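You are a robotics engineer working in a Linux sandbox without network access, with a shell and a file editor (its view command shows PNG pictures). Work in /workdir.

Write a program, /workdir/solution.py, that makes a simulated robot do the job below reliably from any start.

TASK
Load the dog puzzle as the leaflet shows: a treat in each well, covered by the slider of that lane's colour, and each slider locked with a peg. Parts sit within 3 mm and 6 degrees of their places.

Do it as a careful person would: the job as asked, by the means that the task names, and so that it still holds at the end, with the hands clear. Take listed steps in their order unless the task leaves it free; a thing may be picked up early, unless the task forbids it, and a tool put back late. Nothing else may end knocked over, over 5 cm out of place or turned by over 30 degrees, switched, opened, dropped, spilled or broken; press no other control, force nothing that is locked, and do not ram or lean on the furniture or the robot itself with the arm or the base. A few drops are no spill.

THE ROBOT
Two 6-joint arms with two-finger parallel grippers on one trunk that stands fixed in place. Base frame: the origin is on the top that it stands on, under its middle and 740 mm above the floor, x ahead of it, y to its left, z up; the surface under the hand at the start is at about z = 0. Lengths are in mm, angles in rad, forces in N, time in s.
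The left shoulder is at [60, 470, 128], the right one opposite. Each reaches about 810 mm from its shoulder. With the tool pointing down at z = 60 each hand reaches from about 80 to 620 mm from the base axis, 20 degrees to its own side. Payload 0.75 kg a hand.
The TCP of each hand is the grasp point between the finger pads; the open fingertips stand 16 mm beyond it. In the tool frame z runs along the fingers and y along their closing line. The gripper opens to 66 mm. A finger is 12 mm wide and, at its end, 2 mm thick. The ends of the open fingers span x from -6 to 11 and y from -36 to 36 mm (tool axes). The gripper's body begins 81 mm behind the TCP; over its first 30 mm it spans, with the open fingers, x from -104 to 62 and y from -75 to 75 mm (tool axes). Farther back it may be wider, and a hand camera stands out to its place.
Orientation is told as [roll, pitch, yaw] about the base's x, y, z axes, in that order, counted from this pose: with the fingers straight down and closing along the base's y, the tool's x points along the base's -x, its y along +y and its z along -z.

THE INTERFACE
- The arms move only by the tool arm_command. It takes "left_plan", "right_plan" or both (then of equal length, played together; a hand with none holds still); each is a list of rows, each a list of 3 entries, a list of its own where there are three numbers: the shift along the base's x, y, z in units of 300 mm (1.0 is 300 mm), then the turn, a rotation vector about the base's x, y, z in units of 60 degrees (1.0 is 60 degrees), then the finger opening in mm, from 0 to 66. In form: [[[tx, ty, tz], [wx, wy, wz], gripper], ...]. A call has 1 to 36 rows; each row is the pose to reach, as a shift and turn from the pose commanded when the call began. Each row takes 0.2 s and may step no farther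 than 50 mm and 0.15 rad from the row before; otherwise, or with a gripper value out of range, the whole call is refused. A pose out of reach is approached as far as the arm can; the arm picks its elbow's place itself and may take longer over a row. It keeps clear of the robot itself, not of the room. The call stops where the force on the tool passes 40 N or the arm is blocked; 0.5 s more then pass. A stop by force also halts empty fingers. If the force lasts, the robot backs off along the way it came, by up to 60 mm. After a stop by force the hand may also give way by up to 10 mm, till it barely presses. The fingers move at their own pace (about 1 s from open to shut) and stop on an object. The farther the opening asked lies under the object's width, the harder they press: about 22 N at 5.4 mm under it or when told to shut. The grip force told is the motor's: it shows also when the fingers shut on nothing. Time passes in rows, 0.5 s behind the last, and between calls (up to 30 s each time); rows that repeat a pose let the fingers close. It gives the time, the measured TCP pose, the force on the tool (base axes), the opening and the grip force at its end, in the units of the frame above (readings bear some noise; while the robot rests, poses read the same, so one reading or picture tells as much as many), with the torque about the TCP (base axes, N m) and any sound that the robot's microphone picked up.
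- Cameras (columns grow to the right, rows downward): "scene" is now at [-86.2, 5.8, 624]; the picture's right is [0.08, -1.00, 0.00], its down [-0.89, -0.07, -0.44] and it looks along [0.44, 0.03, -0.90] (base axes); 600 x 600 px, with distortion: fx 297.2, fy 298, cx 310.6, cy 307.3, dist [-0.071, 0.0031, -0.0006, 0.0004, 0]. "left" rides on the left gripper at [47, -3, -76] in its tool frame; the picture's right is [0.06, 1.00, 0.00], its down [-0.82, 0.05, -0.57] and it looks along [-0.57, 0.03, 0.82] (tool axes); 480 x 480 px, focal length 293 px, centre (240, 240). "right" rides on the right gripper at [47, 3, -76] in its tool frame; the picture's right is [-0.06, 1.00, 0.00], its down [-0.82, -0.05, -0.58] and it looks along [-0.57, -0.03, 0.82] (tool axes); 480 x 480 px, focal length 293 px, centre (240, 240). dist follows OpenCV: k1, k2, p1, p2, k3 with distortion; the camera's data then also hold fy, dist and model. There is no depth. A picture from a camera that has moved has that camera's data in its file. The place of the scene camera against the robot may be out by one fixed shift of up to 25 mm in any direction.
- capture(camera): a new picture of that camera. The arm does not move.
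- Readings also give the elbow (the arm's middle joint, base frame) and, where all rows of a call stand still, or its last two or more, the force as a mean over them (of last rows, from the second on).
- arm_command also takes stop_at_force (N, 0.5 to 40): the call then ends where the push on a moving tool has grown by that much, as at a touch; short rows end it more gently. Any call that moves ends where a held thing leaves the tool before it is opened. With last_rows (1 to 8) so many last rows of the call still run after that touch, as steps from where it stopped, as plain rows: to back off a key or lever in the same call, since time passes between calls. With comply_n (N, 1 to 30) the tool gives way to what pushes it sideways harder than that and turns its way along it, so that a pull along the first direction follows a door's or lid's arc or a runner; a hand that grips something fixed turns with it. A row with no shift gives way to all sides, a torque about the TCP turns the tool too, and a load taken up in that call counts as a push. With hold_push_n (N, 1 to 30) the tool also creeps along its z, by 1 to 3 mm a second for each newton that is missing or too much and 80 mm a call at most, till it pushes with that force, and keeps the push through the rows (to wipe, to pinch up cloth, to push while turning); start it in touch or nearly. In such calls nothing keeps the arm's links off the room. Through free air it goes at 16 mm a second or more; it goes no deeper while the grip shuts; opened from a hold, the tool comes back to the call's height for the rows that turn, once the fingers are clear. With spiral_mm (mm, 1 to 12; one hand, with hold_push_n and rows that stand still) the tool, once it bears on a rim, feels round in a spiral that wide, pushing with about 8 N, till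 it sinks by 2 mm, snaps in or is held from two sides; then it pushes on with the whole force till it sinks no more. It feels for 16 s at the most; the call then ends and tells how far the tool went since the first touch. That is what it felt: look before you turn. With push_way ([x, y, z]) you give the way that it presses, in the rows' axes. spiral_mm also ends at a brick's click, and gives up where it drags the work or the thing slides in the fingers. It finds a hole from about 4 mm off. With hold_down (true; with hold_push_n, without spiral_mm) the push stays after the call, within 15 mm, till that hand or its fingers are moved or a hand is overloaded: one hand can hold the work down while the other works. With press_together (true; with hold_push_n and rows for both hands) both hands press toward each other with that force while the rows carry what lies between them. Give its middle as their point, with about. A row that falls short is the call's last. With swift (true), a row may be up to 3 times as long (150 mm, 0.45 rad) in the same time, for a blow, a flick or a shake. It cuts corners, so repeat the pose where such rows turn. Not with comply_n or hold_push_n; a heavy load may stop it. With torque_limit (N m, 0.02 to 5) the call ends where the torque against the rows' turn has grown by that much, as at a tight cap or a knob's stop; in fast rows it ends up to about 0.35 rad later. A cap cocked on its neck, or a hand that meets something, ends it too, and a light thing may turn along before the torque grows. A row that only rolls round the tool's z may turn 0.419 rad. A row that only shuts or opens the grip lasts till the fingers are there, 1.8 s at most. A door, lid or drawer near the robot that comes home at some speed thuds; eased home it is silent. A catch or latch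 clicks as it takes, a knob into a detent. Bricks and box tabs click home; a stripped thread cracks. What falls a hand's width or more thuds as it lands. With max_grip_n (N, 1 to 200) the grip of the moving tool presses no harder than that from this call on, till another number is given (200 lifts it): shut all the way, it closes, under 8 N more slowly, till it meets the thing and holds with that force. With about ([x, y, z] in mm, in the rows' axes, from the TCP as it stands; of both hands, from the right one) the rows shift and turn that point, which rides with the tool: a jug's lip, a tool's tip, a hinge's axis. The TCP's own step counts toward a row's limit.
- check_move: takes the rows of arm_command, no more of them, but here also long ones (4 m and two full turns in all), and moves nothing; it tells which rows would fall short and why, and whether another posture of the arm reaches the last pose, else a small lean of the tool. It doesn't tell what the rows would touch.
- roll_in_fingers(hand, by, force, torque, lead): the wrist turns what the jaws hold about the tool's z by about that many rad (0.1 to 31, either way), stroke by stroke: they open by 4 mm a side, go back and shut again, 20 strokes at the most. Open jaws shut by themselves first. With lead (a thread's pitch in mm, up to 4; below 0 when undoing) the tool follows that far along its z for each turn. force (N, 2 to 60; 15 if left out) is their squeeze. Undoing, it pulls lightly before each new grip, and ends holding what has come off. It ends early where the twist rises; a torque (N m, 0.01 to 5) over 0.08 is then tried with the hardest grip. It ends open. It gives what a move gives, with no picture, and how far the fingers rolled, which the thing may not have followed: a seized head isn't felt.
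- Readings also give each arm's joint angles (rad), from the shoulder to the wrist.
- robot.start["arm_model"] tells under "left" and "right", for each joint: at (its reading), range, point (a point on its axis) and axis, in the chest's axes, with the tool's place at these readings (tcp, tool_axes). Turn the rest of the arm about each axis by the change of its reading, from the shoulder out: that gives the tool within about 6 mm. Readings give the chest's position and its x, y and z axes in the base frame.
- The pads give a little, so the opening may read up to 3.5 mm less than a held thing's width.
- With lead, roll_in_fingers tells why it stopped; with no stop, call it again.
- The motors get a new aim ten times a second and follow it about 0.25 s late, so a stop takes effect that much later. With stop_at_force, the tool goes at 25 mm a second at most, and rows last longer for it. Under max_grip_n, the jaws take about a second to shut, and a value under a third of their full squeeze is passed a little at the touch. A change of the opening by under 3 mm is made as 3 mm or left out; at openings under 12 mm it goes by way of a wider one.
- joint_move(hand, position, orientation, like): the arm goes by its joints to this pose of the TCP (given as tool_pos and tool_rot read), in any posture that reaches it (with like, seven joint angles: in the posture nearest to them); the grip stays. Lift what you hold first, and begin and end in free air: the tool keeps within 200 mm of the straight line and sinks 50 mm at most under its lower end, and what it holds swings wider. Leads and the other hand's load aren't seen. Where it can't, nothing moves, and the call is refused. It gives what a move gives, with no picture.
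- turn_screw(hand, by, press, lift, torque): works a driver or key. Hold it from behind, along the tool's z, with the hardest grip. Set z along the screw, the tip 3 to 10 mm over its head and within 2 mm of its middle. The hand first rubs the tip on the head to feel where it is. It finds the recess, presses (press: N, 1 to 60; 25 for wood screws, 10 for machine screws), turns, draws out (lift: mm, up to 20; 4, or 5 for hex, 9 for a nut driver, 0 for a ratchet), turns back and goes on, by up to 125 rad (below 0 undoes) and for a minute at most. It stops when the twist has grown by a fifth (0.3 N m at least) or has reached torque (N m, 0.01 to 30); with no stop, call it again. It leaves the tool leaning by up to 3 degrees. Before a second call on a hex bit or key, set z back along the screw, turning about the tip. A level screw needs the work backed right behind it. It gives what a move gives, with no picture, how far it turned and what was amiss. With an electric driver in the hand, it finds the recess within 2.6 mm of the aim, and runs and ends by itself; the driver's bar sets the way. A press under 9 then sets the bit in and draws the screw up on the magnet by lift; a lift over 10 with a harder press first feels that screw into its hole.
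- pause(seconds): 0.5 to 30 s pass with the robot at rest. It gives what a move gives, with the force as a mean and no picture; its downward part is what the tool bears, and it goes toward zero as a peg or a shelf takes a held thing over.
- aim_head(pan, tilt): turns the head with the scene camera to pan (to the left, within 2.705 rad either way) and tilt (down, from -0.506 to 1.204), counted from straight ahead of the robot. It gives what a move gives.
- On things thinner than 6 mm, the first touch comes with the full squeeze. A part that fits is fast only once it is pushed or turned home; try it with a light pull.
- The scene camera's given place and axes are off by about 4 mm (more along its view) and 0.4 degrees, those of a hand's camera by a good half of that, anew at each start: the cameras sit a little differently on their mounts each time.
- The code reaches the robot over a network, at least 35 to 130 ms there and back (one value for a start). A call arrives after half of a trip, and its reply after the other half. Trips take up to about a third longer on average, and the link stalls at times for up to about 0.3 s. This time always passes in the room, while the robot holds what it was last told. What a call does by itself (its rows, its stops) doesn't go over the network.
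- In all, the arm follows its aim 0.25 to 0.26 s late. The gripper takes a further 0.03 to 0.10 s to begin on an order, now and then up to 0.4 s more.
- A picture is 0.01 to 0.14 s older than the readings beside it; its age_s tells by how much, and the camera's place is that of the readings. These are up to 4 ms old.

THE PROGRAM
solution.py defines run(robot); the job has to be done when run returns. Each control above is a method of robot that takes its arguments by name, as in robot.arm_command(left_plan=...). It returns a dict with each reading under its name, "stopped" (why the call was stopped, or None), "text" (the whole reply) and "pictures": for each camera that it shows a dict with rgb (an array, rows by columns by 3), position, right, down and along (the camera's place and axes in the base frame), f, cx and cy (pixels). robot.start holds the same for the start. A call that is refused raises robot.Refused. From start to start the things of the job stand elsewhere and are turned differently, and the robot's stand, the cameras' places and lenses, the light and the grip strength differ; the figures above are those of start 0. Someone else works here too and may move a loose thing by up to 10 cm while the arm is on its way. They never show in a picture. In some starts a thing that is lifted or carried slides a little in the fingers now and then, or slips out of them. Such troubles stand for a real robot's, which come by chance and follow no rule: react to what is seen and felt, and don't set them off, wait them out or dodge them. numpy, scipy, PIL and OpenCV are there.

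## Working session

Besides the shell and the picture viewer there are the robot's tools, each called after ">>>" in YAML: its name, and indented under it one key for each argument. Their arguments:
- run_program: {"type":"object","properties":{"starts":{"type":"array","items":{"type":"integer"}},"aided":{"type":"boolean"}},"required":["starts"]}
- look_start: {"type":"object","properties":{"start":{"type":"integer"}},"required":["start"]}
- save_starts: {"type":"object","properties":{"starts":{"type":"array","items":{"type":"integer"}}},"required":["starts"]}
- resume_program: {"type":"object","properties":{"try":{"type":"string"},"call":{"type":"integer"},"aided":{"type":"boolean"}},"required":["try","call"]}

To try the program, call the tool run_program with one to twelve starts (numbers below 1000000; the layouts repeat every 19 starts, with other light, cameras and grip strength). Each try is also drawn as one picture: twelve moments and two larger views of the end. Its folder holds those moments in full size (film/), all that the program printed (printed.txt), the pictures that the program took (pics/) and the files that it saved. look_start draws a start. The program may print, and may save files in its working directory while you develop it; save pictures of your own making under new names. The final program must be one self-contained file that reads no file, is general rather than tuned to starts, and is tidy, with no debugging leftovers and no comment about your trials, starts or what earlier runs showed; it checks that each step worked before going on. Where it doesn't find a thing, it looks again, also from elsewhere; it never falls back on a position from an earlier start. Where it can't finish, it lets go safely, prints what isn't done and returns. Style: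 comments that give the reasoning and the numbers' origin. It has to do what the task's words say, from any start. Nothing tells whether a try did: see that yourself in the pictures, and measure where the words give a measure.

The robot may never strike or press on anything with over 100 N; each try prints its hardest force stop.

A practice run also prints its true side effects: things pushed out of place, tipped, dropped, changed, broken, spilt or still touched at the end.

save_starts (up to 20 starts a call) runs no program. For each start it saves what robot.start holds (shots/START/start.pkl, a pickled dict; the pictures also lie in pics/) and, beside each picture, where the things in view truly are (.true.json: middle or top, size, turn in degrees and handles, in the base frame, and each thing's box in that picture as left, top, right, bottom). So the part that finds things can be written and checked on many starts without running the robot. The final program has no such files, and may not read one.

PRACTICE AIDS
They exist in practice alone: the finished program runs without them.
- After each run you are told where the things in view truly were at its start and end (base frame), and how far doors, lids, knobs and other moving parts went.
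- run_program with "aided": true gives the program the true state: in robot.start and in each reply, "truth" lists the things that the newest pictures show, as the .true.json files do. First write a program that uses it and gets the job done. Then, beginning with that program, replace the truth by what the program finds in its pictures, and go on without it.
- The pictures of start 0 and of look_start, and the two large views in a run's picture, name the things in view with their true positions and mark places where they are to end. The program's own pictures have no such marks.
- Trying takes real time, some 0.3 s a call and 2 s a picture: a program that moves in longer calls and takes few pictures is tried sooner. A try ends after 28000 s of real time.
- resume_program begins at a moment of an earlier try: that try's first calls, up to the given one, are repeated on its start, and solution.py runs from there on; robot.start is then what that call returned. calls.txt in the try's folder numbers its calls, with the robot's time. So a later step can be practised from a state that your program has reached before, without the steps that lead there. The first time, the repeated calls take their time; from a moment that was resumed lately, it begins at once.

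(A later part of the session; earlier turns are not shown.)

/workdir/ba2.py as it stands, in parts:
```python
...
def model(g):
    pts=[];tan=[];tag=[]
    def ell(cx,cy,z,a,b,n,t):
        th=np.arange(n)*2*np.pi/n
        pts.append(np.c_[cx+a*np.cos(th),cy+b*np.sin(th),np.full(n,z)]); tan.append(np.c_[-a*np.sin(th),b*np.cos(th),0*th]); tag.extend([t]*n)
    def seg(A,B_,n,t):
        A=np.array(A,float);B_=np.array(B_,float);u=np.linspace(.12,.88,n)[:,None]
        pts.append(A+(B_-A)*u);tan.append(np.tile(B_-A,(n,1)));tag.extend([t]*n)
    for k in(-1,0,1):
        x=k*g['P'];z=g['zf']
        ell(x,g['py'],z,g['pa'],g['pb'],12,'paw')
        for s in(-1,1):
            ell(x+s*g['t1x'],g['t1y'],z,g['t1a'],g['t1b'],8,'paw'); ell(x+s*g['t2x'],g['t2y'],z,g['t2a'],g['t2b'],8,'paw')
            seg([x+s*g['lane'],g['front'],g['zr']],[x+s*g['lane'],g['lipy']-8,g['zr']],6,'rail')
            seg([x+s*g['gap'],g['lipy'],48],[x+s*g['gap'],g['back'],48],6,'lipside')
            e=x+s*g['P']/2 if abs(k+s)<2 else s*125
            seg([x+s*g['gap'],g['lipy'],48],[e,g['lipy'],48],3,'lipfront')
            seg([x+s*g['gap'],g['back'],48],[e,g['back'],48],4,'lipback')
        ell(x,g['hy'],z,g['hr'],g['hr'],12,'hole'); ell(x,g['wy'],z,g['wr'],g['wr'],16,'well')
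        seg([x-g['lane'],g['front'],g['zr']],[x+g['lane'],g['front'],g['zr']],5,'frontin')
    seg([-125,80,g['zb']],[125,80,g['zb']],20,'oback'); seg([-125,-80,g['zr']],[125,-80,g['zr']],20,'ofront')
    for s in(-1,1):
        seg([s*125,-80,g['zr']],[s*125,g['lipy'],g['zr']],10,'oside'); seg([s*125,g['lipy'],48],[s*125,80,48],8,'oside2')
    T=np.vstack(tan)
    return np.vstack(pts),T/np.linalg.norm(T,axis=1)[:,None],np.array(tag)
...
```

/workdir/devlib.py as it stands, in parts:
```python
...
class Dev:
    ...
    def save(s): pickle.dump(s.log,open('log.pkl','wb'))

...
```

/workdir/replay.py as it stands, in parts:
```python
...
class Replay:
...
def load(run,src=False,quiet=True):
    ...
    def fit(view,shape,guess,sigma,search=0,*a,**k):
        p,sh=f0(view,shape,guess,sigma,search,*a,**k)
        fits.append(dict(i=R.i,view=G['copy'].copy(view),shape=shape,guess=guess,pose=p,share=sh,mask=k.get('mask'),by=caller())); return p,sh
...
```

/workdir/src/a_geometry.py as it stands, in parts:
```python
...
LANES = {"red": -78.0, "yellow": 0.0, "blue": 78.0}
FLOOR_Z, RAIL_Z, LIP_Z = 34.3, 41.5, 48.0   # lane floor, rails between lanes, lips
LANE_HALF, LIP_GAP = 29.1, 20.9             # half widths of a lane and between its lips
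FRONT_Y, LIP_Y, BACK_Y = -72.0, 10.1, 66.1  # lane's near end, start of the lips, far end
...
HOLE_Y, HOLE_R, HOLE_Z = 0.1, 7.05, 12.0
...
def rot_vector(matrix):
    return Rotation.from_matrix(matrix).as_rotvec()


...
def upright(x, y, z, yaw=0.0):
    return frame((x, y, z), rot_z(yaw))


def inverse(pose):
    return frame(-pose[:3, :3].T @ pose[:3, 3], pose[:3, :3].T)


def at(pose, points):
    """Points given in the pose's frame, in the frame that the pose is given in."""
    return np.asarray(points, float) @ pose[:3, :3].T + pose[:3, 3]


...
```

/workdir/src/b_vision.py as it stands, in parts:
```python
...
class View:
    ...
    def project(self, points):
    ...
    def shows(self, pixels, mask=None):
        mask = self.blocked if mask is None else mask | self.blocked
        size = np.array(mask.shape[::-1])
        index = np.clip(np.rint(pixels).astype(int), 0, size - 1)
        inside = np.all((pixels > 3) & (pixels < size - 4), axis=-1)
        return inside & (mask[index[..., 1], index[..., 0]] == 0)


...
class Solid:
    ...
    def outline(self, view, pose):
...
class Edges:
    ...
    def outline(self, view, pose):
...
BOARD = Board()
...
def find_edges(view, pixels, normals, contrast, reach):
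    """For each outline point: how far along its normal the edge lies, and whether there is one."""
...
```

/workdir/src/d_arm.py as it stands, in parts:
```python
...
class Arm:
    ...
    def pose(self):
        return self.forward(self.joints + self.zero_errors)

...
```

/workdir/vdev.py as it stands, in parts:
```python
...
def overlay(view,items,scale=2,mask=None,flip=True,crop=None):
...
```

```bash
cd /workdir && cat src/g_job.py; cat src/devwrap.py 2>/dev/null || cat devwrap.py
```

```text
# --------------------------------------------------------------------------
# The job
# --------------------------------------------------------------------------
TRAVEL_Z = 95.0         # for the lowest point of hand and load: the pegs stand 80 high
AWKWARD = 2.0           # a plan that costs more is weighed against a hand-over
ATTEMPTS = 4


class Load:
    """A part in a hand.  Its poses are in the tool frame: as it was gripped, and as last seen."""

    def __init__(self, arm, part, gripped):
        self.arm, self.part, self.gripped, self.held = arm, part, gripped, gripped


class Job:
    def __init__(self, robot):
        self.robot = robot
        self.arms = [Arm(robot, side) for side in ("left", "right")]
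        self.scene_shift = np.zeros(3)      # true place of the scene camera less the told one
        self.board = self.leaflet = self.block = None
        self.loaded = []                    # the parts that are in their places
        self.misses = []                    # places where a close look found nothing
        self.resting = None                 # where the part in work was last put down
        self.load = None

    # ---- looking

    def survey(self):
        """A picture from the head, with the arms out of the way; brings the big things up to date."""
        for arm in self.arms:
            arm.park()
        picture = self.robot.capture(camera="scene")["pictures"]["scene"]
        view = View(picture, frame(self.scene_shift) @ camera_pose(picture))
        for board in spot_board(view):
            if self.board is None or np.abs(at(board, BOARD_MARKS) - at(self.board, BOARD_MARKS)).max() > 6:
                self.board = board
        if self.board is None:
            raise Setback("the board is not in sight")
        self.leaflet = next(iter(spot_leaflet(view)), self.leaflet)
        self.block = None
        self.block = next(iter(spot_block(self.table_part(view))), None)
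        return view

    def table_part(self, view):
        """The view without the big things, whose colours could pass for a part's."""
        view = copy.copy(view)
        for body, pose in ((BOARD_BODY, self.board), (LEAFLET_BODY, self.leaflet), (BLOCK_BODY, self.block)):
            if pose is not None:
                view.blocked = view.blocked | view.covered([body], pose, 2)
        return view

    def calibrate(self):
        self.survey()
        seen_from_head, board, sightings = self.board, self.board, []
        for arm in self.arms:
            middle, mounts = np.r_[board[:2, 3], FLOOR_Z], []
            for count, (roll, distance) in enumerate(((0, 260), (0.9, 220), (-0.9, 220), (0, 190))):
                goal = arm.hanging(middle, roll)
                goal[:3, 3] = middle - goal[:3, :3] @ at(arm.mount, (0, -0.1 * distance, distance))
                arm.travel(arm.leant_into_reach(goal, middle), 130)
                view = arm.look()
                seen = inverse(view.pose) @ sight_board_roughly(view, board, 0.03 if count else 0.1)
                mounts.append(measure_mount(arm, view))
                arm.mount = agreed_mount(mounts)
                sightings.append((arm, arm.joints, seen))
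                errors, board, misfit = solve_zero_errors(self.arms, sightings, seen_from_head)
                for each in self.arms:
                    each.zero_errors = errors[each]
            arm.park()
            print(' calibration', arm.side, 'misfit %.2f' % misfit)
            if misfit > 1.2:                # four times what good views leave
                raise Setback("the views of the board disagree")
        self.board = board
        self.scene_shift = self.scene_shift + (board - seen_from_head)[:3, 3]

    def sight_board(self, view, others=(), search=6):
        """The board as this view shows it, so that what is measured in the same view relates to it exactly."""
        mask = np.zeros_like(view.blocked)
        for shape, pose in [(part.shape, self.board @ part.stations[-1]) for part in self.loaded] + list(others):
            mask |= view.covered(shape.bodies, pose, 3)
        eye = at(inverse(self.board), view.pose[:3, 3])
        board, share = fit(view, BOARD, self.board, (4, 4, 1, 0.005, 0.005, 0.02), search, mask=mask,
                           pivot=(*eye[:2], FLOOR_Z))
        if share < 0.45:
            raise Setback("the board is not where it was")
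        self.board = upright(*board[:2, 3], 0, yaw_of(board))
        return board

    def spot(self, part, view):
        """Rough poses of the loose parts of this kind that the view shows."""
        if isinstance(part, Treat):
            return spot_treats(self.table_part(view))
        if isinstance(part, Slider):
            return spot_sliders(self.table_part(view), part.lane)
        return [] if self.block is None else spot_pegs(view, self.block)

    def find(self, part, view):
        guesses = ([] if self.resting is None else [self.resting]) + self.spot(part, view)
        for guess in guesses:
            if all(gap(guess, miss) > 15 for miss in self.misses):
                return guess
        self.misses = []
        raise Setback(f"no loose {part.kind} is in sight")

    def sight_part(self, view, part, guess, search, spins=(0,)):
        """The exact pose of a part that stands near the guess, or None."""
        in_block = isinstance(part, Peg) and guess[2, 3] < (BLOCK_PEG_Z + HOLE_Z) / 2
        shape = Seated(part.shape, self.board, BLOCK_H + 2 if in_block else 0.0)
        pose, share = max((fit(view, shape, guess @ spin, part.slack, search, pivot=part.grip_point)
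                           for spin in turns(spins)), key=lambda found: found[1])
        return pose if share > 0.5 else None

    def sight_load(self, view):
        """Measure the held part anew, as it may have slid."""
        load, arm, part = self.load, self.load.arm, self.load.part
        if not part.fills(arm.opening):
            raise Setback(f"the {part.kind} is no longer between the fingers")
        view = view.unblocked() if isinstance(part, Peg) else view      # the fingers hide nothing of a peg
        fits = [fit(view, part.held_shape, arm.pose @ held, part.slip, search, arm.pose[:3, :3], pivot=part.grip_point)
                for held, search in ((load.gripped, 0), (load.held, 14))]
        pose, share = fits[int(fits[1][1] > fits[0][1] + 0.08)]
        seen = inverse(arm.pose) @ pose
        print('   held', part.kind, '%.2f %.2f' % (fits[0][1], fits[1][1]), at(seen, part.grip_point) - at(load.gripped, part.grip_point), np.degrees(rot_vector(seen[:3, :3] @ load.gripped[:3, :3].T)))
        if share > 0.5:
            load.held = seen

    # ---- fetching

    def resting_place(self, part, view):
        """A place that both arms reach, for one to leave the part there for the other."""
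        if isinstance(part, Peg):
            taken = [other.lane for other in self.loaded + [part] if isinstance(other, Peg)]
            places = [self.board @ Peg(lane).stations[0] for lane in LANES if lane not in taken]
        else:
            places = [upright(x, y, 0) for x, y in bare_places(view, DISC_R + 20) if np.hypot(x, y) > 150]
        return min(places, default=None,
                   key=lambda place: max(np.linalg.norm(place[:3, 3] - arm.shoulder) for arm in self.arms))

    def plan(self, part, source, rest):
        """The next leg for the part: to its place if that can be done well, else to the resting place."""
        stations = [self.board @ station for station in part.stations]
        direct = plan_carry(self.arms, part, source, stations, part.put_turns, self.leaflet)
        if direct.cost > AWKWARD and rest is not None and gap(source, rest) > 30:
            first = plan_carry(self.arms, part, source, [rest], part.pick_turns, self.leaflet)
            second = plan_carry(self.arms, part, rest, stations, part.put_turns, self.leaflet)
            if first.cost + second.cost + 1 < direct.cost:
                return first, True
        if direct.arm is None:
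            raise Setback(f"no arm can bring the {part.kind} to its place")
        return direct, False

    def look_closely(self, part, guess):
        """Measure the part from above with the hand that reaches it best."""
        _, arm, hold, turn, _ = plan_carry(self.arms, part, guess, [guess], part.pick_turns, self.leaflet)
        if arm is None:
            self.misses.append(guess)
            raise Setback(f"the {part.kind} is out of reach")
        arm.order = part.gape
        over = guess @ turn @ hold
        arm.travel(raised(over, max(TRAVEL_Z + FINGERTIP - over[2, 3], 45)), TRAVEL_Z + FINGERTIP)
        pose = self.sight_part(arm.look(), part, guess, 26, (0, 30, 60) if isinstance(part, Treat) else (0,))
        if pose is None:
            self.misses.append(guess)
            raise Setback(f"the {part.kind} is not where it seemed to be")
        return pose

    def pick(self, part, source, plan):
        """Grip the part and lift it clear."""
        arm, hold, source = plan.arm, plan.hold, source @ plan.pick_turn
        for other in set(self.arms) - {arm}:
            other.park()
        arm.order = part.gape
        arm.travel(raised(source @ hold, HOVER), TRAVEL_Z + FINGERTIP)
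        for _ in range(2):                  # the second look, with the fingers round it, shows that it is still there
            source = self.sight_part(arm.look(), part, source, 8)
            if source is None:
                raise Setback(f"the {part.kind} is no longer there")
            arm.settle(source @ hold, 1.0, step=12)
        arm.grip(0, part.force)
        if not part.fills(arm.opening):
            raise Setback(f"the fingers closed to {arm.opening} mm on the {part.kind}")
        held = inverse(arm.pose) @ source
        if not isinstance(part, Slider):    # the fingers have turned it square to themselves
            axes = held[:3, :3]
            side = np.argmax(np.abs(axes[1]))
            twist = rot(np.cross(axes[:, side] * np.sign(axes[1, side]), (0, 1, 0)))
            held = frame(at(held, part.grip_point), twist @ axes) @ frame(-np.array(part.grip_point))
        held[1, 3] -= at(held, part.grip_point)[1]          # and centred it
        self.load, self.resting = Load(arm, part, held), None
        arm.move(raised(arm.pose, HOVER), step=6)
        self.sight_load(arm.look())

    # ---- placing

    def aim(self, station):
        """Bring the load just over a station (board frame).  Gives the board as last seen."""
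        load, arm, part, board = self.load, self.load.arm, self.load.part, self.board
        for z, tolerance in ((TRAVEL_Z - 20, 2.0), (part.clear, 1.0)):
            goal = raised(board @ station, z - station[2, 3]) @ inverse(load.held)
            if z > part.clear:
                arm.travel(goal, TRAVEL_Z + load.held[2, 3])
            else:
                arm.settle(goal, tolerance, load.held[:3, 3], step=12)
            view = arm.look()
            self.sight_load(view)
            board = self.sight_board(view, [(part.shape, arm.pose @ load.held)], 16 if z > part.clear else 4)
        return board

    def let_go(self, opening):
        arm, self.load = self.load.arm, None
        arm.grip(opening)

    def lower(self, seat):
        """Let the load down from just over its seat; True if it went in rather than bearing on the rim.

        The force readings drown in friction, but the soft arm shows a touch by staying
        behind its goal.  In free air it stays up to 2.5 mm behind; 6 mm steps keep the push light.
        """
        arm, part, held = self.load.arm, self.load.part, self.load.held
        drop = part.clear - 1.5 - seat[2, 3]
        arm.settle(raised(seat, drop) @ inverse(held), 0.7, held[:3, 3], step=6)
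        for height in np.linspace(drop, -1, int(np.ceil(drop / 7)) + 1)[1:]:
            goal = raised(seat, height) @ inverse(held)
            arm.move(goal, step=2)
            print('   lower', part.kind, 'short %.1f' % (arm.pose[2, 3] - goal[2, 3]), 'tip', at(inverse(seat) @ arm.pose, held[:3, 3]))
            if arm.pose[2, 3] - goal[2, 3] > 4.5:
                return False
        return True

    def place(self, station):
        """Set the load into a station (board frame).  Gives the board as last seen."""
        for _ in range(4):
            board = self.aim(station)
            if self.lower(board @ station):
                return board
        raise Setback(f"the {self.load.part.kind} would not go in")

    def sight_seated(self, arm, part):
        """The pose of a part at or near its place, in the board's frame; None if it is not there."""
        view, station = arm.look(), part.stations[-1]
        board = self.sight_board(view, [(part.shape, self.board @ station)])
        pose, share = fit(view, Seated(part.seated_shape, board), board @ station, part.slack, 8,
                          pivot=part.grip_point)
        pose = inverse(board) @ pose
        print('   check', part.name, 'share %.2f' % share, (pose - station)[:3, 3], np.degrees(rot_vector(pose[:3, :3] @ station[:3, :3].T)))
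        return pose if share > 0.45 else None

    def slide_home(self, board, turn):
        """Free in the opened fingers, the disc lies flat and follows the lane as one finger pushes its knob."""
        arm, part, held = self.load.arm, self.load.part, self.load.held
        self.let_go(part.width + 10)
        arm.rise(5)                         # the fingertips then pass over the disc and the lips
        home = raised(board @ part.stations[-1] @ turn @ inverse(held), 5)
        across = home[:3, 1] * np.sign(home[:3, 1] @ board[:3, 1])
        home[:3, 3] += across * (arm.opening / 2 - KNOB_R)
        short = 2.0                         # the arm gives by about that much under the push
        for _ in range(4):
            home[:3, 3] += (short + 1.5) * board[:3, 1]
            arm.move(home, step=6)
            pose = self.sight_seated(arm, part)
            short = 0 if pose is None else (part.stations[-1] - pose)[1, 3]
            if short < 1.0:
                break
        arm.move(frame(2 * UP - 4 * across) @ arm.pose, step=4)

    def deliver(self, rest):
        """Bring the load to its place, or else to the resting place."""
        load, arm, part = self.load, self.load.arm, self.load.part
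        hold = inverse(load.gripped)
        cost, turn = best_turn(arm, hold, [self.board @ station for station in part.stations], part.put_turns, self.leaflet)
        if rest is not None:
            _, turn = best_turn(arm, hold, [rest], part.pick_turns, self.leaflet)
            if isinstance(part, Peg):
                self.place(inverse(self.board) @ rest @ turn)
            else:
                goal = rest @ turn @ inverse(load.held)
                arm.travel(raised(goal, 15), TRAVEL_Z + load.held[2, 3])
                arm.move(goal, step=3)
            self.let_go(part.gape)
            self.resting = rest
            arm.rise(HOVER + 10)
            return
        board = self.place(part.stations[0] @ turn)
        if isinstance(part, Slider):
            self.slide_home(board, turn)
        else:
            self.let_go(part.width + (3 if isinstance(part, Treat) else 12))
        arm.rise(HOVER + 10)
        if self.sight_seated(arm, part) is None:
            raise Setback(f"the {part.kind} is not in its place")
        self.loaded.append(part)

    def work_on(self, part):
        view, rest = self.survey(), None
        if self.load is None:
            source = self.look_closely(part, self.find(part, view))
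            place = self.resting_place(part, view)
            plan, relay = self.plan(part, source, place)
            rest = place if relay else None
            print(' ' + part.name, plan.arm.side, 'cost %.1f' % plan.cost, source[:3, 3], 'rest', None if rest is None else rest[:3, 3])
            self.pick(part, source, plan)
        self.deliver(rest)

    def withdraw(self):
        """After a setback: keep a load that is still held, and free the fingers of anything else."""
        for arm in self.arms:
            if arm.order == 0:
                arm.grip(0, self.load.part.force if self.load else 4.5)
                if self.load is None or not self.load.part.fills(arm.opening):
                    self.load = None
                    arm.grip(min(arm.opening + 8, OPEN))

    def run(self):
        for _ in range(3):
            try:
                self.calibrate()
                break
            except Setback as setback:
                print("SETBACK calibration", setback)
        for kind in (Treat, Slider, Peg):
            # The lanes farthest from the left arm come first, which keeps a near hole free for a hand-over.
            for part in sorted(map(kind, LANES), key=lambda part: at(self.board, (part.x, 0, 0))[1]):
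                self.misses, self.resting = [], None
                for _ in range(ATTEMPTS):
                    try:
                        self.work_on(part)
                    except Setback as setback:
                        print("SETBACK", part.name, setback)
                        self.withdraw()
                    if part in self.loaded:
                        break
                else:
                    self.survey()
                    return
        for arm in self.arms:
            arm.park()


def run(robot):
    Job(robot).run()

# ===== development wrapper (not part of the final program) =====
_run, _fit, _follow = run, fit, Arm.follow
_LOG = []
class _Recorder:
    def __init__(s, robot):
        s._r, s.start, s.Refused = robot, robot.start, robot.Refused
        _LOG.append(('start', {}, robot.start))
    def __getattr__(s, name):
        def call(**kw):
            try:
                reply = getattr(s._r, name)(**kw)
            except s.Refused as e:
                _LOG.append((name, kw, ('refused', str(e)))); raise
            _LOG.append((name, kw, reply))
            return reply
        return call
def run(robot):
    import pickle, traceback, builtins
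    trace = open('trace.txt', 'w')
    def _print(*a):
        builtins.print(len(_LOG) - 1, *a, file=trace)
        if not str(a[0]).startswith(' '): builtins.print(len(_LOG) - 1, *a)
    _run.__globals__['print'] = _print
    np.set_printoptions(suppress=True, precision=2, linewidth=170)
    try:
        _run(_Recorder(robot))
    except Exception:
        traceback.print_exc()
    trace.close()
    pickle.dump(_LOG, open('log.pkl', 'wb'))
```

View /workdir/v/m.png

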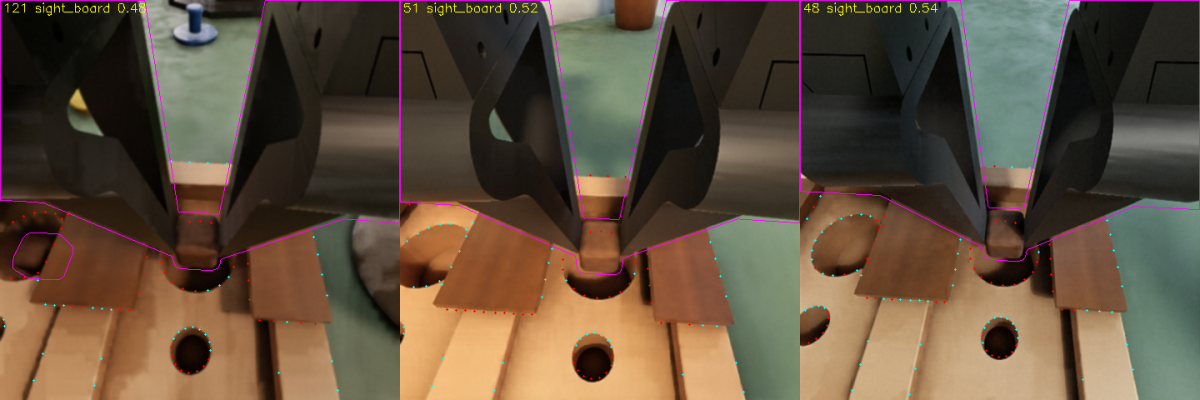

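```bash
cd /workdir && cat pick_pics.py replay.py ed.py shares.py shares2.py; ls runs
```

```text
"""pick_pics.py by crop RUN:i ... : overlays of chosen fits"""
from replay import *
by,crop=sys.argv[1],int(sys.argv[2]); ims=[]; cache={}
for a in sys.argv[3:]:
    run,i=a.split(':')
    if run not in cache: cache[run]=load(run+'/',bool(os.environ.get('SRC')))['fits']
    F=[f for f in cache[run] if f['i']==int(i) and by in f['by']]
    if F: ims.append(pic(max(F,key=lambda f:f['share']),crop or None,2 if crop else 1))
show(ims,min(3,len(ims)),size=400)
"""replay.py RUN : runs that try's own solution.py (or src with SRC=1) against its recorded replies and keeps every fit."""
import sys,os,glob,pickle,json,traceback,io,contextlib
import numpy as np, cv2
import vdev
from vdev import overlay,show
class End(BaseException): pass
class Replay:
    class Refused(Exception): pass
    def __init__(s,log): s.log=log; s.start=log[0][2]; s.i=0; s.warned=False
    def __getattr__(s,name):
        def call(**kw):
            s.i+=1
            if s.i>=len(s.log) or s.log[s.i][0]!=name: raise End(f'replay ends at {s.i} ({name})')
            r=s.log[s.i][2]
            if isinstance(r,tuple): raise s.Refused(r[1])
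            return r
        return call
def caller():
    f=sys._getframe(2)
    while f.f_code.co_name[0]=='<' and f.f_back: f=f.f_back
    return f.f_code.co_name
def load(run,src=False,quiet=True):
    d=glob.glob(f'/workdir/runs/{run}*')[0] if run[-1]!='/' else '/workdir/runs/'+run[:-1]
    log=pickle.load(open(d+'/log.pkl','rb'))
    code=''.join(open(f).read() for f in sorted(glob.glob('/workdir/src/*.py'))) if src else open(d+'/solution.py').read().split('# ===== development')[0]
    G={}; exec(code,G); R=Replay(log); fits=[]; moves=[]; f0=G['fit']; m0=G['Arm'].follow; jobs=[]
    def fit(view,shape,guess,sigma,search=0,*a,**k):
        p,sh=f0(view,shape,guess,sigma,search,*a,**k)
        fits.append(dict(i=R.i,view=G['copy'].copy(view),shape=shape,guess=guess,pose=p,share=sh,mask=k.get('mask'),by=caller())); return p,sh
    def follow(arm,path,*a,**k):
        rec=dict(i0=R.i,side=arm.side,q0=arm.joints,c0=arm.command,goal=path[-1],n=len(path),extra=arm.extra_lag,by=[sys._getframe(j).f_code.co_name for j in (2,3)],ze=arm.zero_errors)
        try: return m0(arm,path,*a,**k)
        finally: rec.update(i=R.i,q=arm.joints,c=arm.command,pose=arm.pose,wanted=arm.backward(path[-1])-arm.zero_errors,sag=arm.sag(arm.joints)); moves.append(rec)
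    G['fit']=fit; G['Arm'].follow=follow; j0=G['Job'].__init__
    def ji(s,*a): j0(s,*a); jobs.append(s)
    G['Job'].__init__=ji
    out=io.StringIO()
    try:
        with contextlib.redirect_stdout(out if quiet else sys.stdout): G['run'](R)
    except End as e: print(e)
    except Exception as e: print('EXC',repr(e),'at',R.i) if quiet else traceback.print_exc()
    return dict(G=G,log=log,fits=fits,moves=moves,job=jobs[0],dir=d)
def pic(f,crop=None,scale=1,label=True):
    v=f['view']; c=None
    if crop:
        pts=f['shape'].outline(v,f['pose'])[0]
        c=(v.project(pts.mean(0) if len(pts) else f['pose'][:3,3]),crop)
    im=overlay(v,[(f['shape'],f['pose'])],scale,f['mask'],flip=v.rgb.shape[0]==480,crop=c)
    cv2.putText(im,'%d %s %.2f'%(f['i'],f['by'],f['share']),(3,14),0,.5,(255,255,0),1)
    return im
if __name__=='__main__':
    if len(sys.argv)>2 and os.path.exists('/workdir/v/m.png'): os.remove('/workdir/v/m.png')
    D=load(sys.argv[1],bool(os.environ.get('SRC')))
    F=D['fits']
    if len(sys.argv)>2:
        a,b=map(int,sys.argv[2].split(':')); best={}
        for f in F:
            k=(f['i'],f['by'],type(f['shape']).__name__)
            if a<=f['i']<=b and (k not in best or f['share']>best[k]['share']): best[k]=f
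        only=sys.argv[3].split(',') if len(sys.argv)>3 else None
        L=[f for f in best.values() if not only or any(o in f['by'] for o in only)][:12]
        cr=int(os.environ.get('CROP',0))
        show([pic(f,cr or None,2 if cr else 1) for f in L],min(4,len(L)),size=380)
    else:
        best={}
        for f in F: k=(f['i'],f['by']); best[k]=max(best.get(k,0),f['share'])
        print(' '.join('%d:%s:%.0f'%(i,b.split('_')[-1][:5],100*v) for (i,b),v in best.items() if i>27))
def sub(f,a,b):
    import glob
    f=glob.glob('/workdir/src/%s_*.py'%f)[0]
    s=open(f).read(); assert s.count(a)==1,(f,a,s.count(a)); open(f,'w').write(s.replace(a,b))
def between(f,a,b,new):
    import glob
    f=glob.glob('/workdir/src/%s_*.py'%f)[0]
    s=open(f).read(); assert s.count(a)==1,(f,a,s.count(a)); i=s.index(a); j=s.index(b,i+len(a)) if b else len(s); open(f,'w').write(s[:i]+new+s[j:])
from replay import *
D=load(sys.argv[1]+'/'); best={}
for f in D['fits']:
    sh=f['shape']; sh=getattr(sh,'shape',sh)
    kind={'liver':'treat','bone':'peg','red':'slider','yellow':'slider','blue':'slider'}.get(getattr(sh,'colour',None),type(sh).__name__)
    k=(f['i'],f['by'],kind); best[k]=max(best.get(k,0),f['share'])
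pickle.dump(best,open('cache/sh_%s.pkl'%sys.argv[1],'wb'))
import pickle,glob,sys,numpy as np
A={}
for f in glob.glob('cache/sh_%s*'%sys.argv[1]):
    for (i,by,kind),s in pickle.load(open(f,'rb')).items(): A.setdefault((by,kind),[]).append((s,f.split('start')[1][:-4],i))
for k,v in sorted(A.items()): v.sort(); print(k,len(v),'median %.2f'%v[len(v)//2][0],' '.join('%.2f(%s:%d)'%x for x in v[:7]))
002_start6
003_start8
004_start13
005_start18
006_start12
006_start13
006_start2
006_start6
007_start17
008_start17
009_start1
009_start17
010_start0
010_start2
010_start3
010_start4
010_start5
010_start6
010_start7
010_start8
011_start10
011_start11
011_start12
011_start13
011_start14
011_start15
011_start16
011_start18
011_start9
012_start10
012_start15
012_start18
012_start2
012_start22
012_start23
012_start25
012_start27
012_start36
012_start9
```

```bash
cd /workdir && cat vdev.py; cat > z1.py <<'E'
from replay import *
D=load('012_start15/',True)
F=[f for f in D['fits'] if f['by']=='sight_board' and 44<=f['i']<=60]
for f in F: print(f['i'],f['share'],(f['pose']-f['guess'])[:3,3].round(2),np.degrees(D['G']['rot_vector'](f['pose'][:3,:3]@f['guess'][:3,:3].T)).round(2))
f=[f for f in F if f['i']==51][0]
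im=overlay(f['view'],[(f['shape'],f['pose'])],2,f['mask'],flip=True)
cv2.imwrite('v/m.png',im[400:,:,::-1])
E
python3 z1.py
```

```text
import glob,pickle,json
exec(''.join(open(f).read() for f in sorted(glob.glob('/workdir/src/*.py'))))
np.set_printoptions(suppress=True,precision=2,linewidth=170)
def tool_read(r,h): return frame(r[h+'_tool_pos'],Rotation.from_euler('xyz',r[h+'_tool_rot']).as_matrix()@TOOL_DOWN)
def overlay(view,items,scale=2,mask=None,flip=True,crop=None):
    im=cv2.resize(view.rgb.clip(0,255).astype(np.uint8),None,fx=scale,fy=scale,interpolation=cv2.INTER_CUBIC)
    m=view.blocked if mask is None else view.blocked|mask
    cs,_=cv2.findContours(cv2.resize(m,None,fx=scale,fy=scale,interpolation=cv2.INTER_NEAREST),cv2.RETR_LIST,cv2.CHAIN_APPROX_SIMPLE); cv2.drawContours(im,cs,-1,(255,0,255),1)
    for shape,T in items:
        X,n,c=shape.outline(view,T); u=view.project(X); ok=view.shows(u)
        if not ok.any(): continue
        o,f=find_edges(view,u[ok],n[ok],c[ok],2)
        for p,g in zip(u[ok],f&(abs(o)<1)): cv2.circle(im,tuple(((p+.5)*scale-.5).round().astype(int).tolist()),1,(0,255,255) if g else (255,0,0),-1)
    if crop is not None:
        c,r=crop; x,y=np.clip(c,r,im.shape[0]/scale-r).astype(int); im=im[(y-r)*scale:(y+r)*scale,(x-r)*scale:(x+r)*scale]
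    return np.ascontiguousarray(im[::-1,::-1] if flip else im)
def show(ims,cols,f='/workdir/v/m.png',size=None):
    if size: ims=[cv2.resize(i,(size,size),interpolation=cv2.INTER_AREA) for i in ims]
    ims=list(ims)+[np.zeros_like(ims[0])]*(-len(ims)%cols)
    cv2.imwrite(f,np.vstack([np.hstack(ims[i:i+cols]) for i in range(0,len(ims),cols)])[...,::-1])
49 0.7293233082706767 [-0.38 -1.04  0.4 ] [0.13 0.28 0.05]
51 0.524390243902439 [-0.06 -0.02 -0.27] [ 0.02  0.43 -0.04]
```

View /workdir/v/m.png

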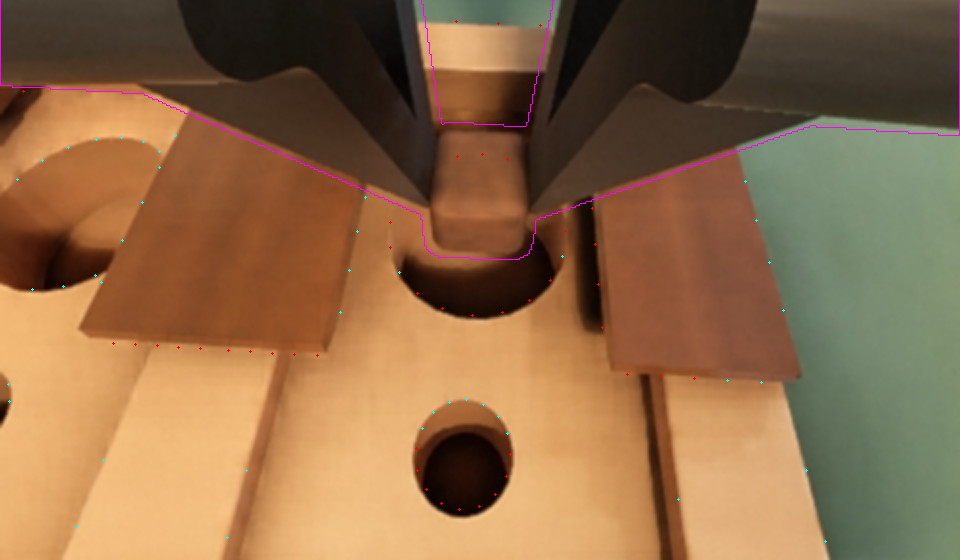

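```bash
cd /workdir && cat > z2.py <<'E'
from replay import *
ims=[]
for run,i in (('012_start15/',51),('012_start36/',121),('012_start10/',48)):
    D=load(run,True); G=D['G']
    f=[f for f in D['fits'] if f['by']=='sight_board' and f['i']==i][0]
    v=f['view']; eye=at(inverse(f['guess']),v.pose[:3,3])
    print(run,'eye',eye, 'f',v.focal, v.centre)
    best=None
    for sig in ((4,4,1,.005,.005,.02),(4,4,2,.01,.01,.02),(4,4,4,.03,.03,.02)):
        for dy in (-1.5,0,1.5):
            p,s=fit(v,BOARD,f['guess']@upright(0,dy,0),sig,0,mask=f['mask'],pivot=(*eye[:2],FLOOR_Z))
            w=(78,37.1,FLOOR_Z)
            print(sig,dy,'%.2f'%s,(at(inverse(f['pose'])@p,w)-w),np.degrees(rot_vector((inverse(f['guess'])@p)[:3,:3])))
            if best is None or s>best[1]: best=p,s
    ims.append(overlay(v,[(BOARD,best[0])],2,f['mask'],flip=True)[400:,200:900])
cv2.imwrite('v/m.png',np.hstack(ims[:2])[:,:,::-1])
E
python3 z2.py
```

```text
Traceback (most recent call last):
  File "/workdir/z2.py", line 6, in <module>
    v=f['view']; eye=at(inverse(f['guess']),v.pose[:3,3])
                     ^^
NameError: name 'at' is not defined
```

View /workdir/v/m.png

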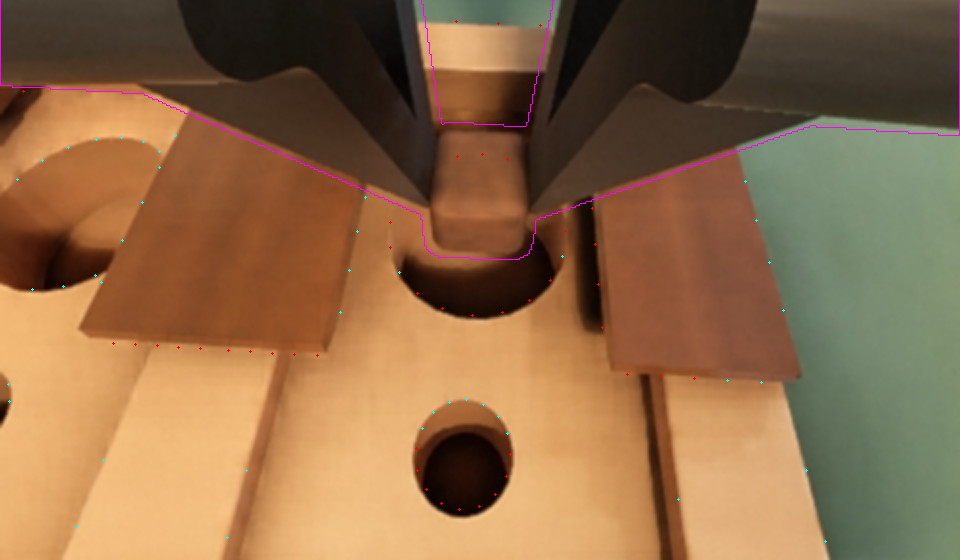

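```bash
cd /workdir && sed -i '1a from vdev import *' z2.py && python3 z2.py
```

```text
012_start15/ eye [ 80.5  -17.3  136.47] f [293.4 293.4] [239.5 239.5]
(4, 4, 1, 0.005, 0.005, 0.02) -1.5 0.52 [-0.    0.01  0.  ] [-0.32 -0.3  -0.04]
(4, 4, 1, 0.005, 0.005, 0.02) 0 0.52 [0. 0. 0.] [-0.31 -0.3  -0.04]
(4, 4, 1, 0.005, 0.005, 0.02) 1.5 0.51 [-0.    0.03 -0.  ] [-0.32 -0.3  -0.04]
(4, 4, 2, 0.01, 0.01, 0.02) -1.5 0.59 [ 0.04  0.12 -0.16] [-0.82 -0.23 -0.08]
(4, 4, 2, 0.01, 0.01, 0.02) 0 0.59 [ 0.04  0.12 -0.15] [-0.79 -0.24 -0.07]
(4, 4, 2, 0.01, 0.01, 0.02) 1.5 0.59 [ 0.04  0.13 -0.16] [-0.81 -0.24 -0.08]
(4, 4, 4, 0.03, 0.03, 0.02) -1.5 0.59 [ 0.09  0.11 -0.22] [-1.22 -0.16 -0.15]
(4, 4, 4, 0.03, 0.03, 0.02) 0 0.59 [ 0.09  0.12 -0.23] [-1.22 -0.16 -0.15]
(4, 4, 4, 0.03, 0.03, 0.02) 1.5 0.59 [ 0.09  0.11 -0.23] [-1.23 -0.15 -0.15]
012_start36/ eye [ 81.66  -6.06 138.74] f [293.4 293.4] [239.5 239.5]
(4, 4, 1, 0.005, 0.005, 0.02) -1.5 0.48 [-0.  0.  0.] [-0.35 -0.04 -0.47]
(4, 4, 1, 0.005, 0.005, 0.02) 0 0.48 [-0.  0.  0.] [-0.35 -0.04 -0.47]
(4, 4, 1, 0.005, 0.005, 0.02) 1.5 0.48 [-0.  0.  0.] [-0.35 -0.04 -0.47]
(4, 4, 2, 0.01, 0.01, 0.02) -1.5 0.54 [-0.04  0.01 -0.04] [-0.58 -0.2  -0.43]
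(4, 4, 2, 0.01, 0.01, 0.02) 0 0.54 [-0.03  0.02 -0.04] [-0.58 -0.2  -0.44]
(4, 4, 2, 0.01, 0.01, 0.02) 1.5 0.53 [-0.03  0.02 -0.04] [-0.58 -0.19 -0.44]
(4, 4, 4, 0.03, 0.03, 0.02) -1.5 0.55 [-0.11 -0.02 -0.02] [-0.76 -0.44 -0.35]
(4, 4, 4, 0.03, 0.03, 0.02) 0 0.55 [-0.09  0.01 -0.04] [-0.75 -0.37 -0.38]
(4, 4, 4, 0.03, 0.03, 0.02) 1.5 0.53 [-0.09  0.01 -0.04] [-0.74 -0.36 -0.38]
012_start10/ eye [ 78.19 -12.8  145.95] f [293.4 293.4] [239.5 239.5]
(4, 4, 1, 0.005, 0.005, 0.02) -1.5 0.53 [-0. -0.  0.] [-0.21 -0.19 -0.03]
(4, 4, 1, 0.005, 0.005, 0.02) 0 0.52 [ 0.    0.   -0.01] [-0.21 -0.19 -0.03]
(4, 4, 1, 0.005, 0.005, 0.02) 1.5 0.55 [-0. -0. -0.] [-0.21 -0.19 -0.03]
(4, 4, 2, 0.01, 0.01, 0.02) -1.5 0.56 [-0.01 -0.03  0.03] [-0.39 -0.22 -0.05]
(4, 4, 2, 0.01, 0.01, 0.02) 0 0.56 [-0.   -0.02  0.02] [-0.39 -0.21 -0.05]
(4, 4, 2, 0.01, 0.01, 0.02) 1.5 0.57 [-0.01 -0.02  0.02] [-0.4  -0.22 -0.05]
(4, 4, 4, 0.03, 0.03, 0.02) -1.5 0.55 [ 0.03 -0.05 -0.01] [-0.66 -0.16 -0.06]
(4, 4, 4, 0.03, 0.03, 0.02) 0 0.53 [ 0.01 -0.06  0.02] [-0.66 -0.2  -0.07]
(4, 4, 4, 0.03, 0.03, 0.02) 1.5 0.53 [ 0.01 -0.06  0.01] [-0.66 -0.2  -0.07]
```

```bash
cd /workdir && cat > z3.py <<'E'
from replay import *
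from vdev import *
run=sys.argv[1]
D=load(run+'/',False); out=[]
rows=np.array(BOARD.rows)
for f in D['fits']:
    if f['by']!='sight_board' or f['share']<0.45: continue
    v=f['view']; T=f['pose']
    old=BOARD.in_sight; keep={}
    def ins(p,e): keep['s']=old(p,e); return keep['s']
    BOARD.in_sight=ins; X,n,c=BOARD.outline(v,T); del BOARD.in_sight
    idx=np.nonzero(keep['s'])[0]; u=v.project(X); ok=v.shows(u,f['mask'])
    o,fd=find_edges(v,u[ok],n[ok],c[ok],3)
    out3=rows[idx[ok],6:9]@T[:3,:3].T
    g=np.sum((v.project(X[ok]+0.1*out3)-u[ok])*n[ok],1)/0.1
    d=np.linalg.norm(X[ok]-v.pose[:3,3],axis=1)
    eye=at(inverse(T),v.pose[:3,3]); facing=np.sum((eye-rows[idx[ok],:3])*rows[idx[ok],6:9],1)>0
    out.append(np.c_[idx[ok],o/g,fd,d,facing,g])
np.save('cache/res_%s.npy'%run,np.vstack(out))
E
ls runs | grep 012_ | OMP_NUM_THREADS=1 timeout 560 xargs -P2 -n1 python3 z3.py
cat > z4.py <<'E'
from vdev import *
R=np.vstack([np.load(f) for f in glob.glob('cache/res_012*')]); rows=np.array(BOARD.rows)
def name(r):
    x,y,z=r[:3]; a=min(abs(x-l) for l in LANES.values())
    if z==FLOOR_Z:
        if np.hypot(a,y-HOLE_Y)<7.5: return 'hole'
        if y>15: return 'well'
        return 'paw'
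    if abs(y-FRONT_Y)<.01 and a<30: return 'front'
    if abs(a-LANE_HALF)<.01 and z==RAIL_Z and abs(r[6])==1: return 'rail'
    if abs(a-LIP_GAP)<.01 and abs(r[6])==1: return 'lipside'
    if abs(y-LIP_Y)<.01: return 'lipfront'
    if abs(y-BACK_Y)<.01: return 'lipback'
    return 'outer y%+d x%+d z%d'%(r[7],r[6],z)
N=np.array([name(r) for r in rows])[R[:,0].astype(int)]
for n in sorted(set(N)):
    for fc in (0,1):
        s=''
        for lo,hi in ((0,125),(125,160),(160,220)):
            m=(N==n)&(R[:,4]==fc)&(R[:,3]>lo)&(R[:,3]<=hi)&(R[:,5]>.5)
            if m.sum()>30:
                o=R[m&(R[:,2]>0),1]; s+=' | n%5d found %.2f med %+.2f iqr %.2f'%(m.sum(),R[m,2].mean(),np.median(o),np.subtract(*np.percentile(o,[75,25])))
            else: s+=' |'+' '*38
        print('%-18s %d'%(n,fc),s)
E
python3 z4.py
```

```text
front              0  |                                       |                                       |                                      
front              1  | n  166 found 1.00 med -0.17 iqr 0.17 | n  423 found 1.00 med -0.19 iqr 0.25 | n 1104 found 1.00 med -0.18 iqr 0.27
hole               0  | n  375 found 1.00 med +0.23 iqr 0.22 | n  973 found 1.00 med +0.20 iqr 0.16 | n 1010 found 1.00 med +0.10 iqr 0.22
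hole               1  | n  299 found 1.00 med +0.36 iqr 0.16 | n  828 found 1.00 med +0.30 iqr 0.18 | n  943 found 1.00 med +0.24 iqr 0.20
lipback            0  | n  377 found 1.00 med +0.08 iqr 0.11 | n  788 found 1.00 med +0.06 iqr 0.14 | n 1719 found 1.00 med +0.03 iqr 0.16
lipback            1  | n  256 found 1.00 med +0.07 iqr 0.30 | n  210 found 1.00 med +0.09 iqr 0.23 |                                      
lipfront           0  | n  402 found 0.84 med +0.06 iqr 0.08 | n  471 found 0.86 med +0.05 iqr 0.10 | n  441 found 0.82 med +0.07 iqr 0.18
lipfront           1  | n  476 found 0.89 med -0.23 iqr 0.51 | n 1388 found 0.88 med -0.31 iqr 0.63 | n  744 found 0.90 med -0.22 iqr 0.49
lipside            0  | n  440 found 0.60 med +0.04 iqr 0.20 | n  898 found 0.64 med +0.02 iqr 0.28 | n  329 found 0.38 med +0.07 iqr 0.28
lipside            1  | n  216 found 0.71 med -0.10 iqr 1.47 | n  647 found 0.89 med +0.20 iqr 1.91 | n  818 found 0.92 med +1.46 iqr 2.77
outer y+0 x+1 z41  0  | n   97 found 1.00 med -0.02 iqr 0.13 | n  167 found 1.00 med -0.04 iqr 0.13 | n  143 found 1.00 med -0.08 iqr 0.14
outer y+0 x+1 z41  1  |                                       |                                       |                                      
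outer y+0 x+1 z48  0  | n  104 found 1.00 med +0.01 iqr 0.07 | n  266 found 1.00 med +0.04 iqr 0.12 | n  194 found 0.99 med +0.05 iqr 0.19
outer y+0 x+1 z48  1  |                                       |                                       |                                      
outer y+0 x-1 z41  0  | n   87 found 1.00 med +0.00 iqr 0.06 | n  233 found 1.00 med -0.03 iqr 0.12 | n  205 found 1.00 med -0.00 iqr 0.18
outer y+0 x-1 z41  1  |                                       |                                       | n   69 found 1.00 med -0.05 iqr 0.16
outer y+0 x-1 z48  0  | n  114 found 1.00 med +0.01 iqr 0.08 | n  272 found 1.00 med +0.02 iqr 0.10 | n  181 found 1.00 med +0.02 iqr 0.19
outer y+0 x-1 z48  1  |                                       |                                       | n   56 found 1.00 med +0.04 iqr 0.17
outer y+1 x+0 z48  0  | n  384 found 1.00 med -0.07 iqr 0.13 | n  657 found 1.00 med -0.11 iqr 0.18 | n 1200 found 1.00 med -0.11 iqr 0.17
outer y+1 x+0 z48  1  |                                       | n   58 found 1.00 med -0.00 iqr 0.08 | n  203 found 1.00 med +0.01 iqr 0.10
outer y-1 x+0 z41  0  | n  120 found 1.00 med -0.24 iqr 0.23 | n  503 found 1.00 med -0.11 iqr 0.17 | n 1411 found 1.00 med -0.13 iqr 0.16
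outer y-1 x+0 z41  1  |                                       |                                       |                                      
paw                0  | n   83 found 1.00 med +0.12 iqr 0.17 | n 1042 found 1.00 med +0.21 iqr 0.14 | n 4177 found 1.00 med +0.13 iqr 0.16
paw                1  | n  152 found 1.00 med +0.12 iqr 0.18 | n 1510 found 1.00 med +0.14 iqr 0.13 | n 3693 found 1.00 med +0.10 iqr 0.14
rail               0  | n  621 found 1.00 med +0.00 iqr 0.16 | n 1652 found 0.98 med +0.01 iqr 0.18 | n 1275 found 0.95 med -0.00 iqr 0.17
rail               1  | n  104 found 1.00 med -0.02 iqr 0.27 | n  332 found 1.00 med -0.08 iqr 0.35 | n  969 found 1.00 med +0.01 iqr 0.25
well               0  | n  103 found 0.84 med -0.21 iqr 0.96 | n 1134 found 0.97 med +0.02 iqr 0.18 | n 1335 found 0.97 med -0.03 iqr 0.19
well               1  | n  287 found 1.00 med +0.14 iqr 0.30 | n  939 found 0.99 med +0.07 iqr 0.24 | n  363 found 0.99 med -0.01 iqr 0.30
```

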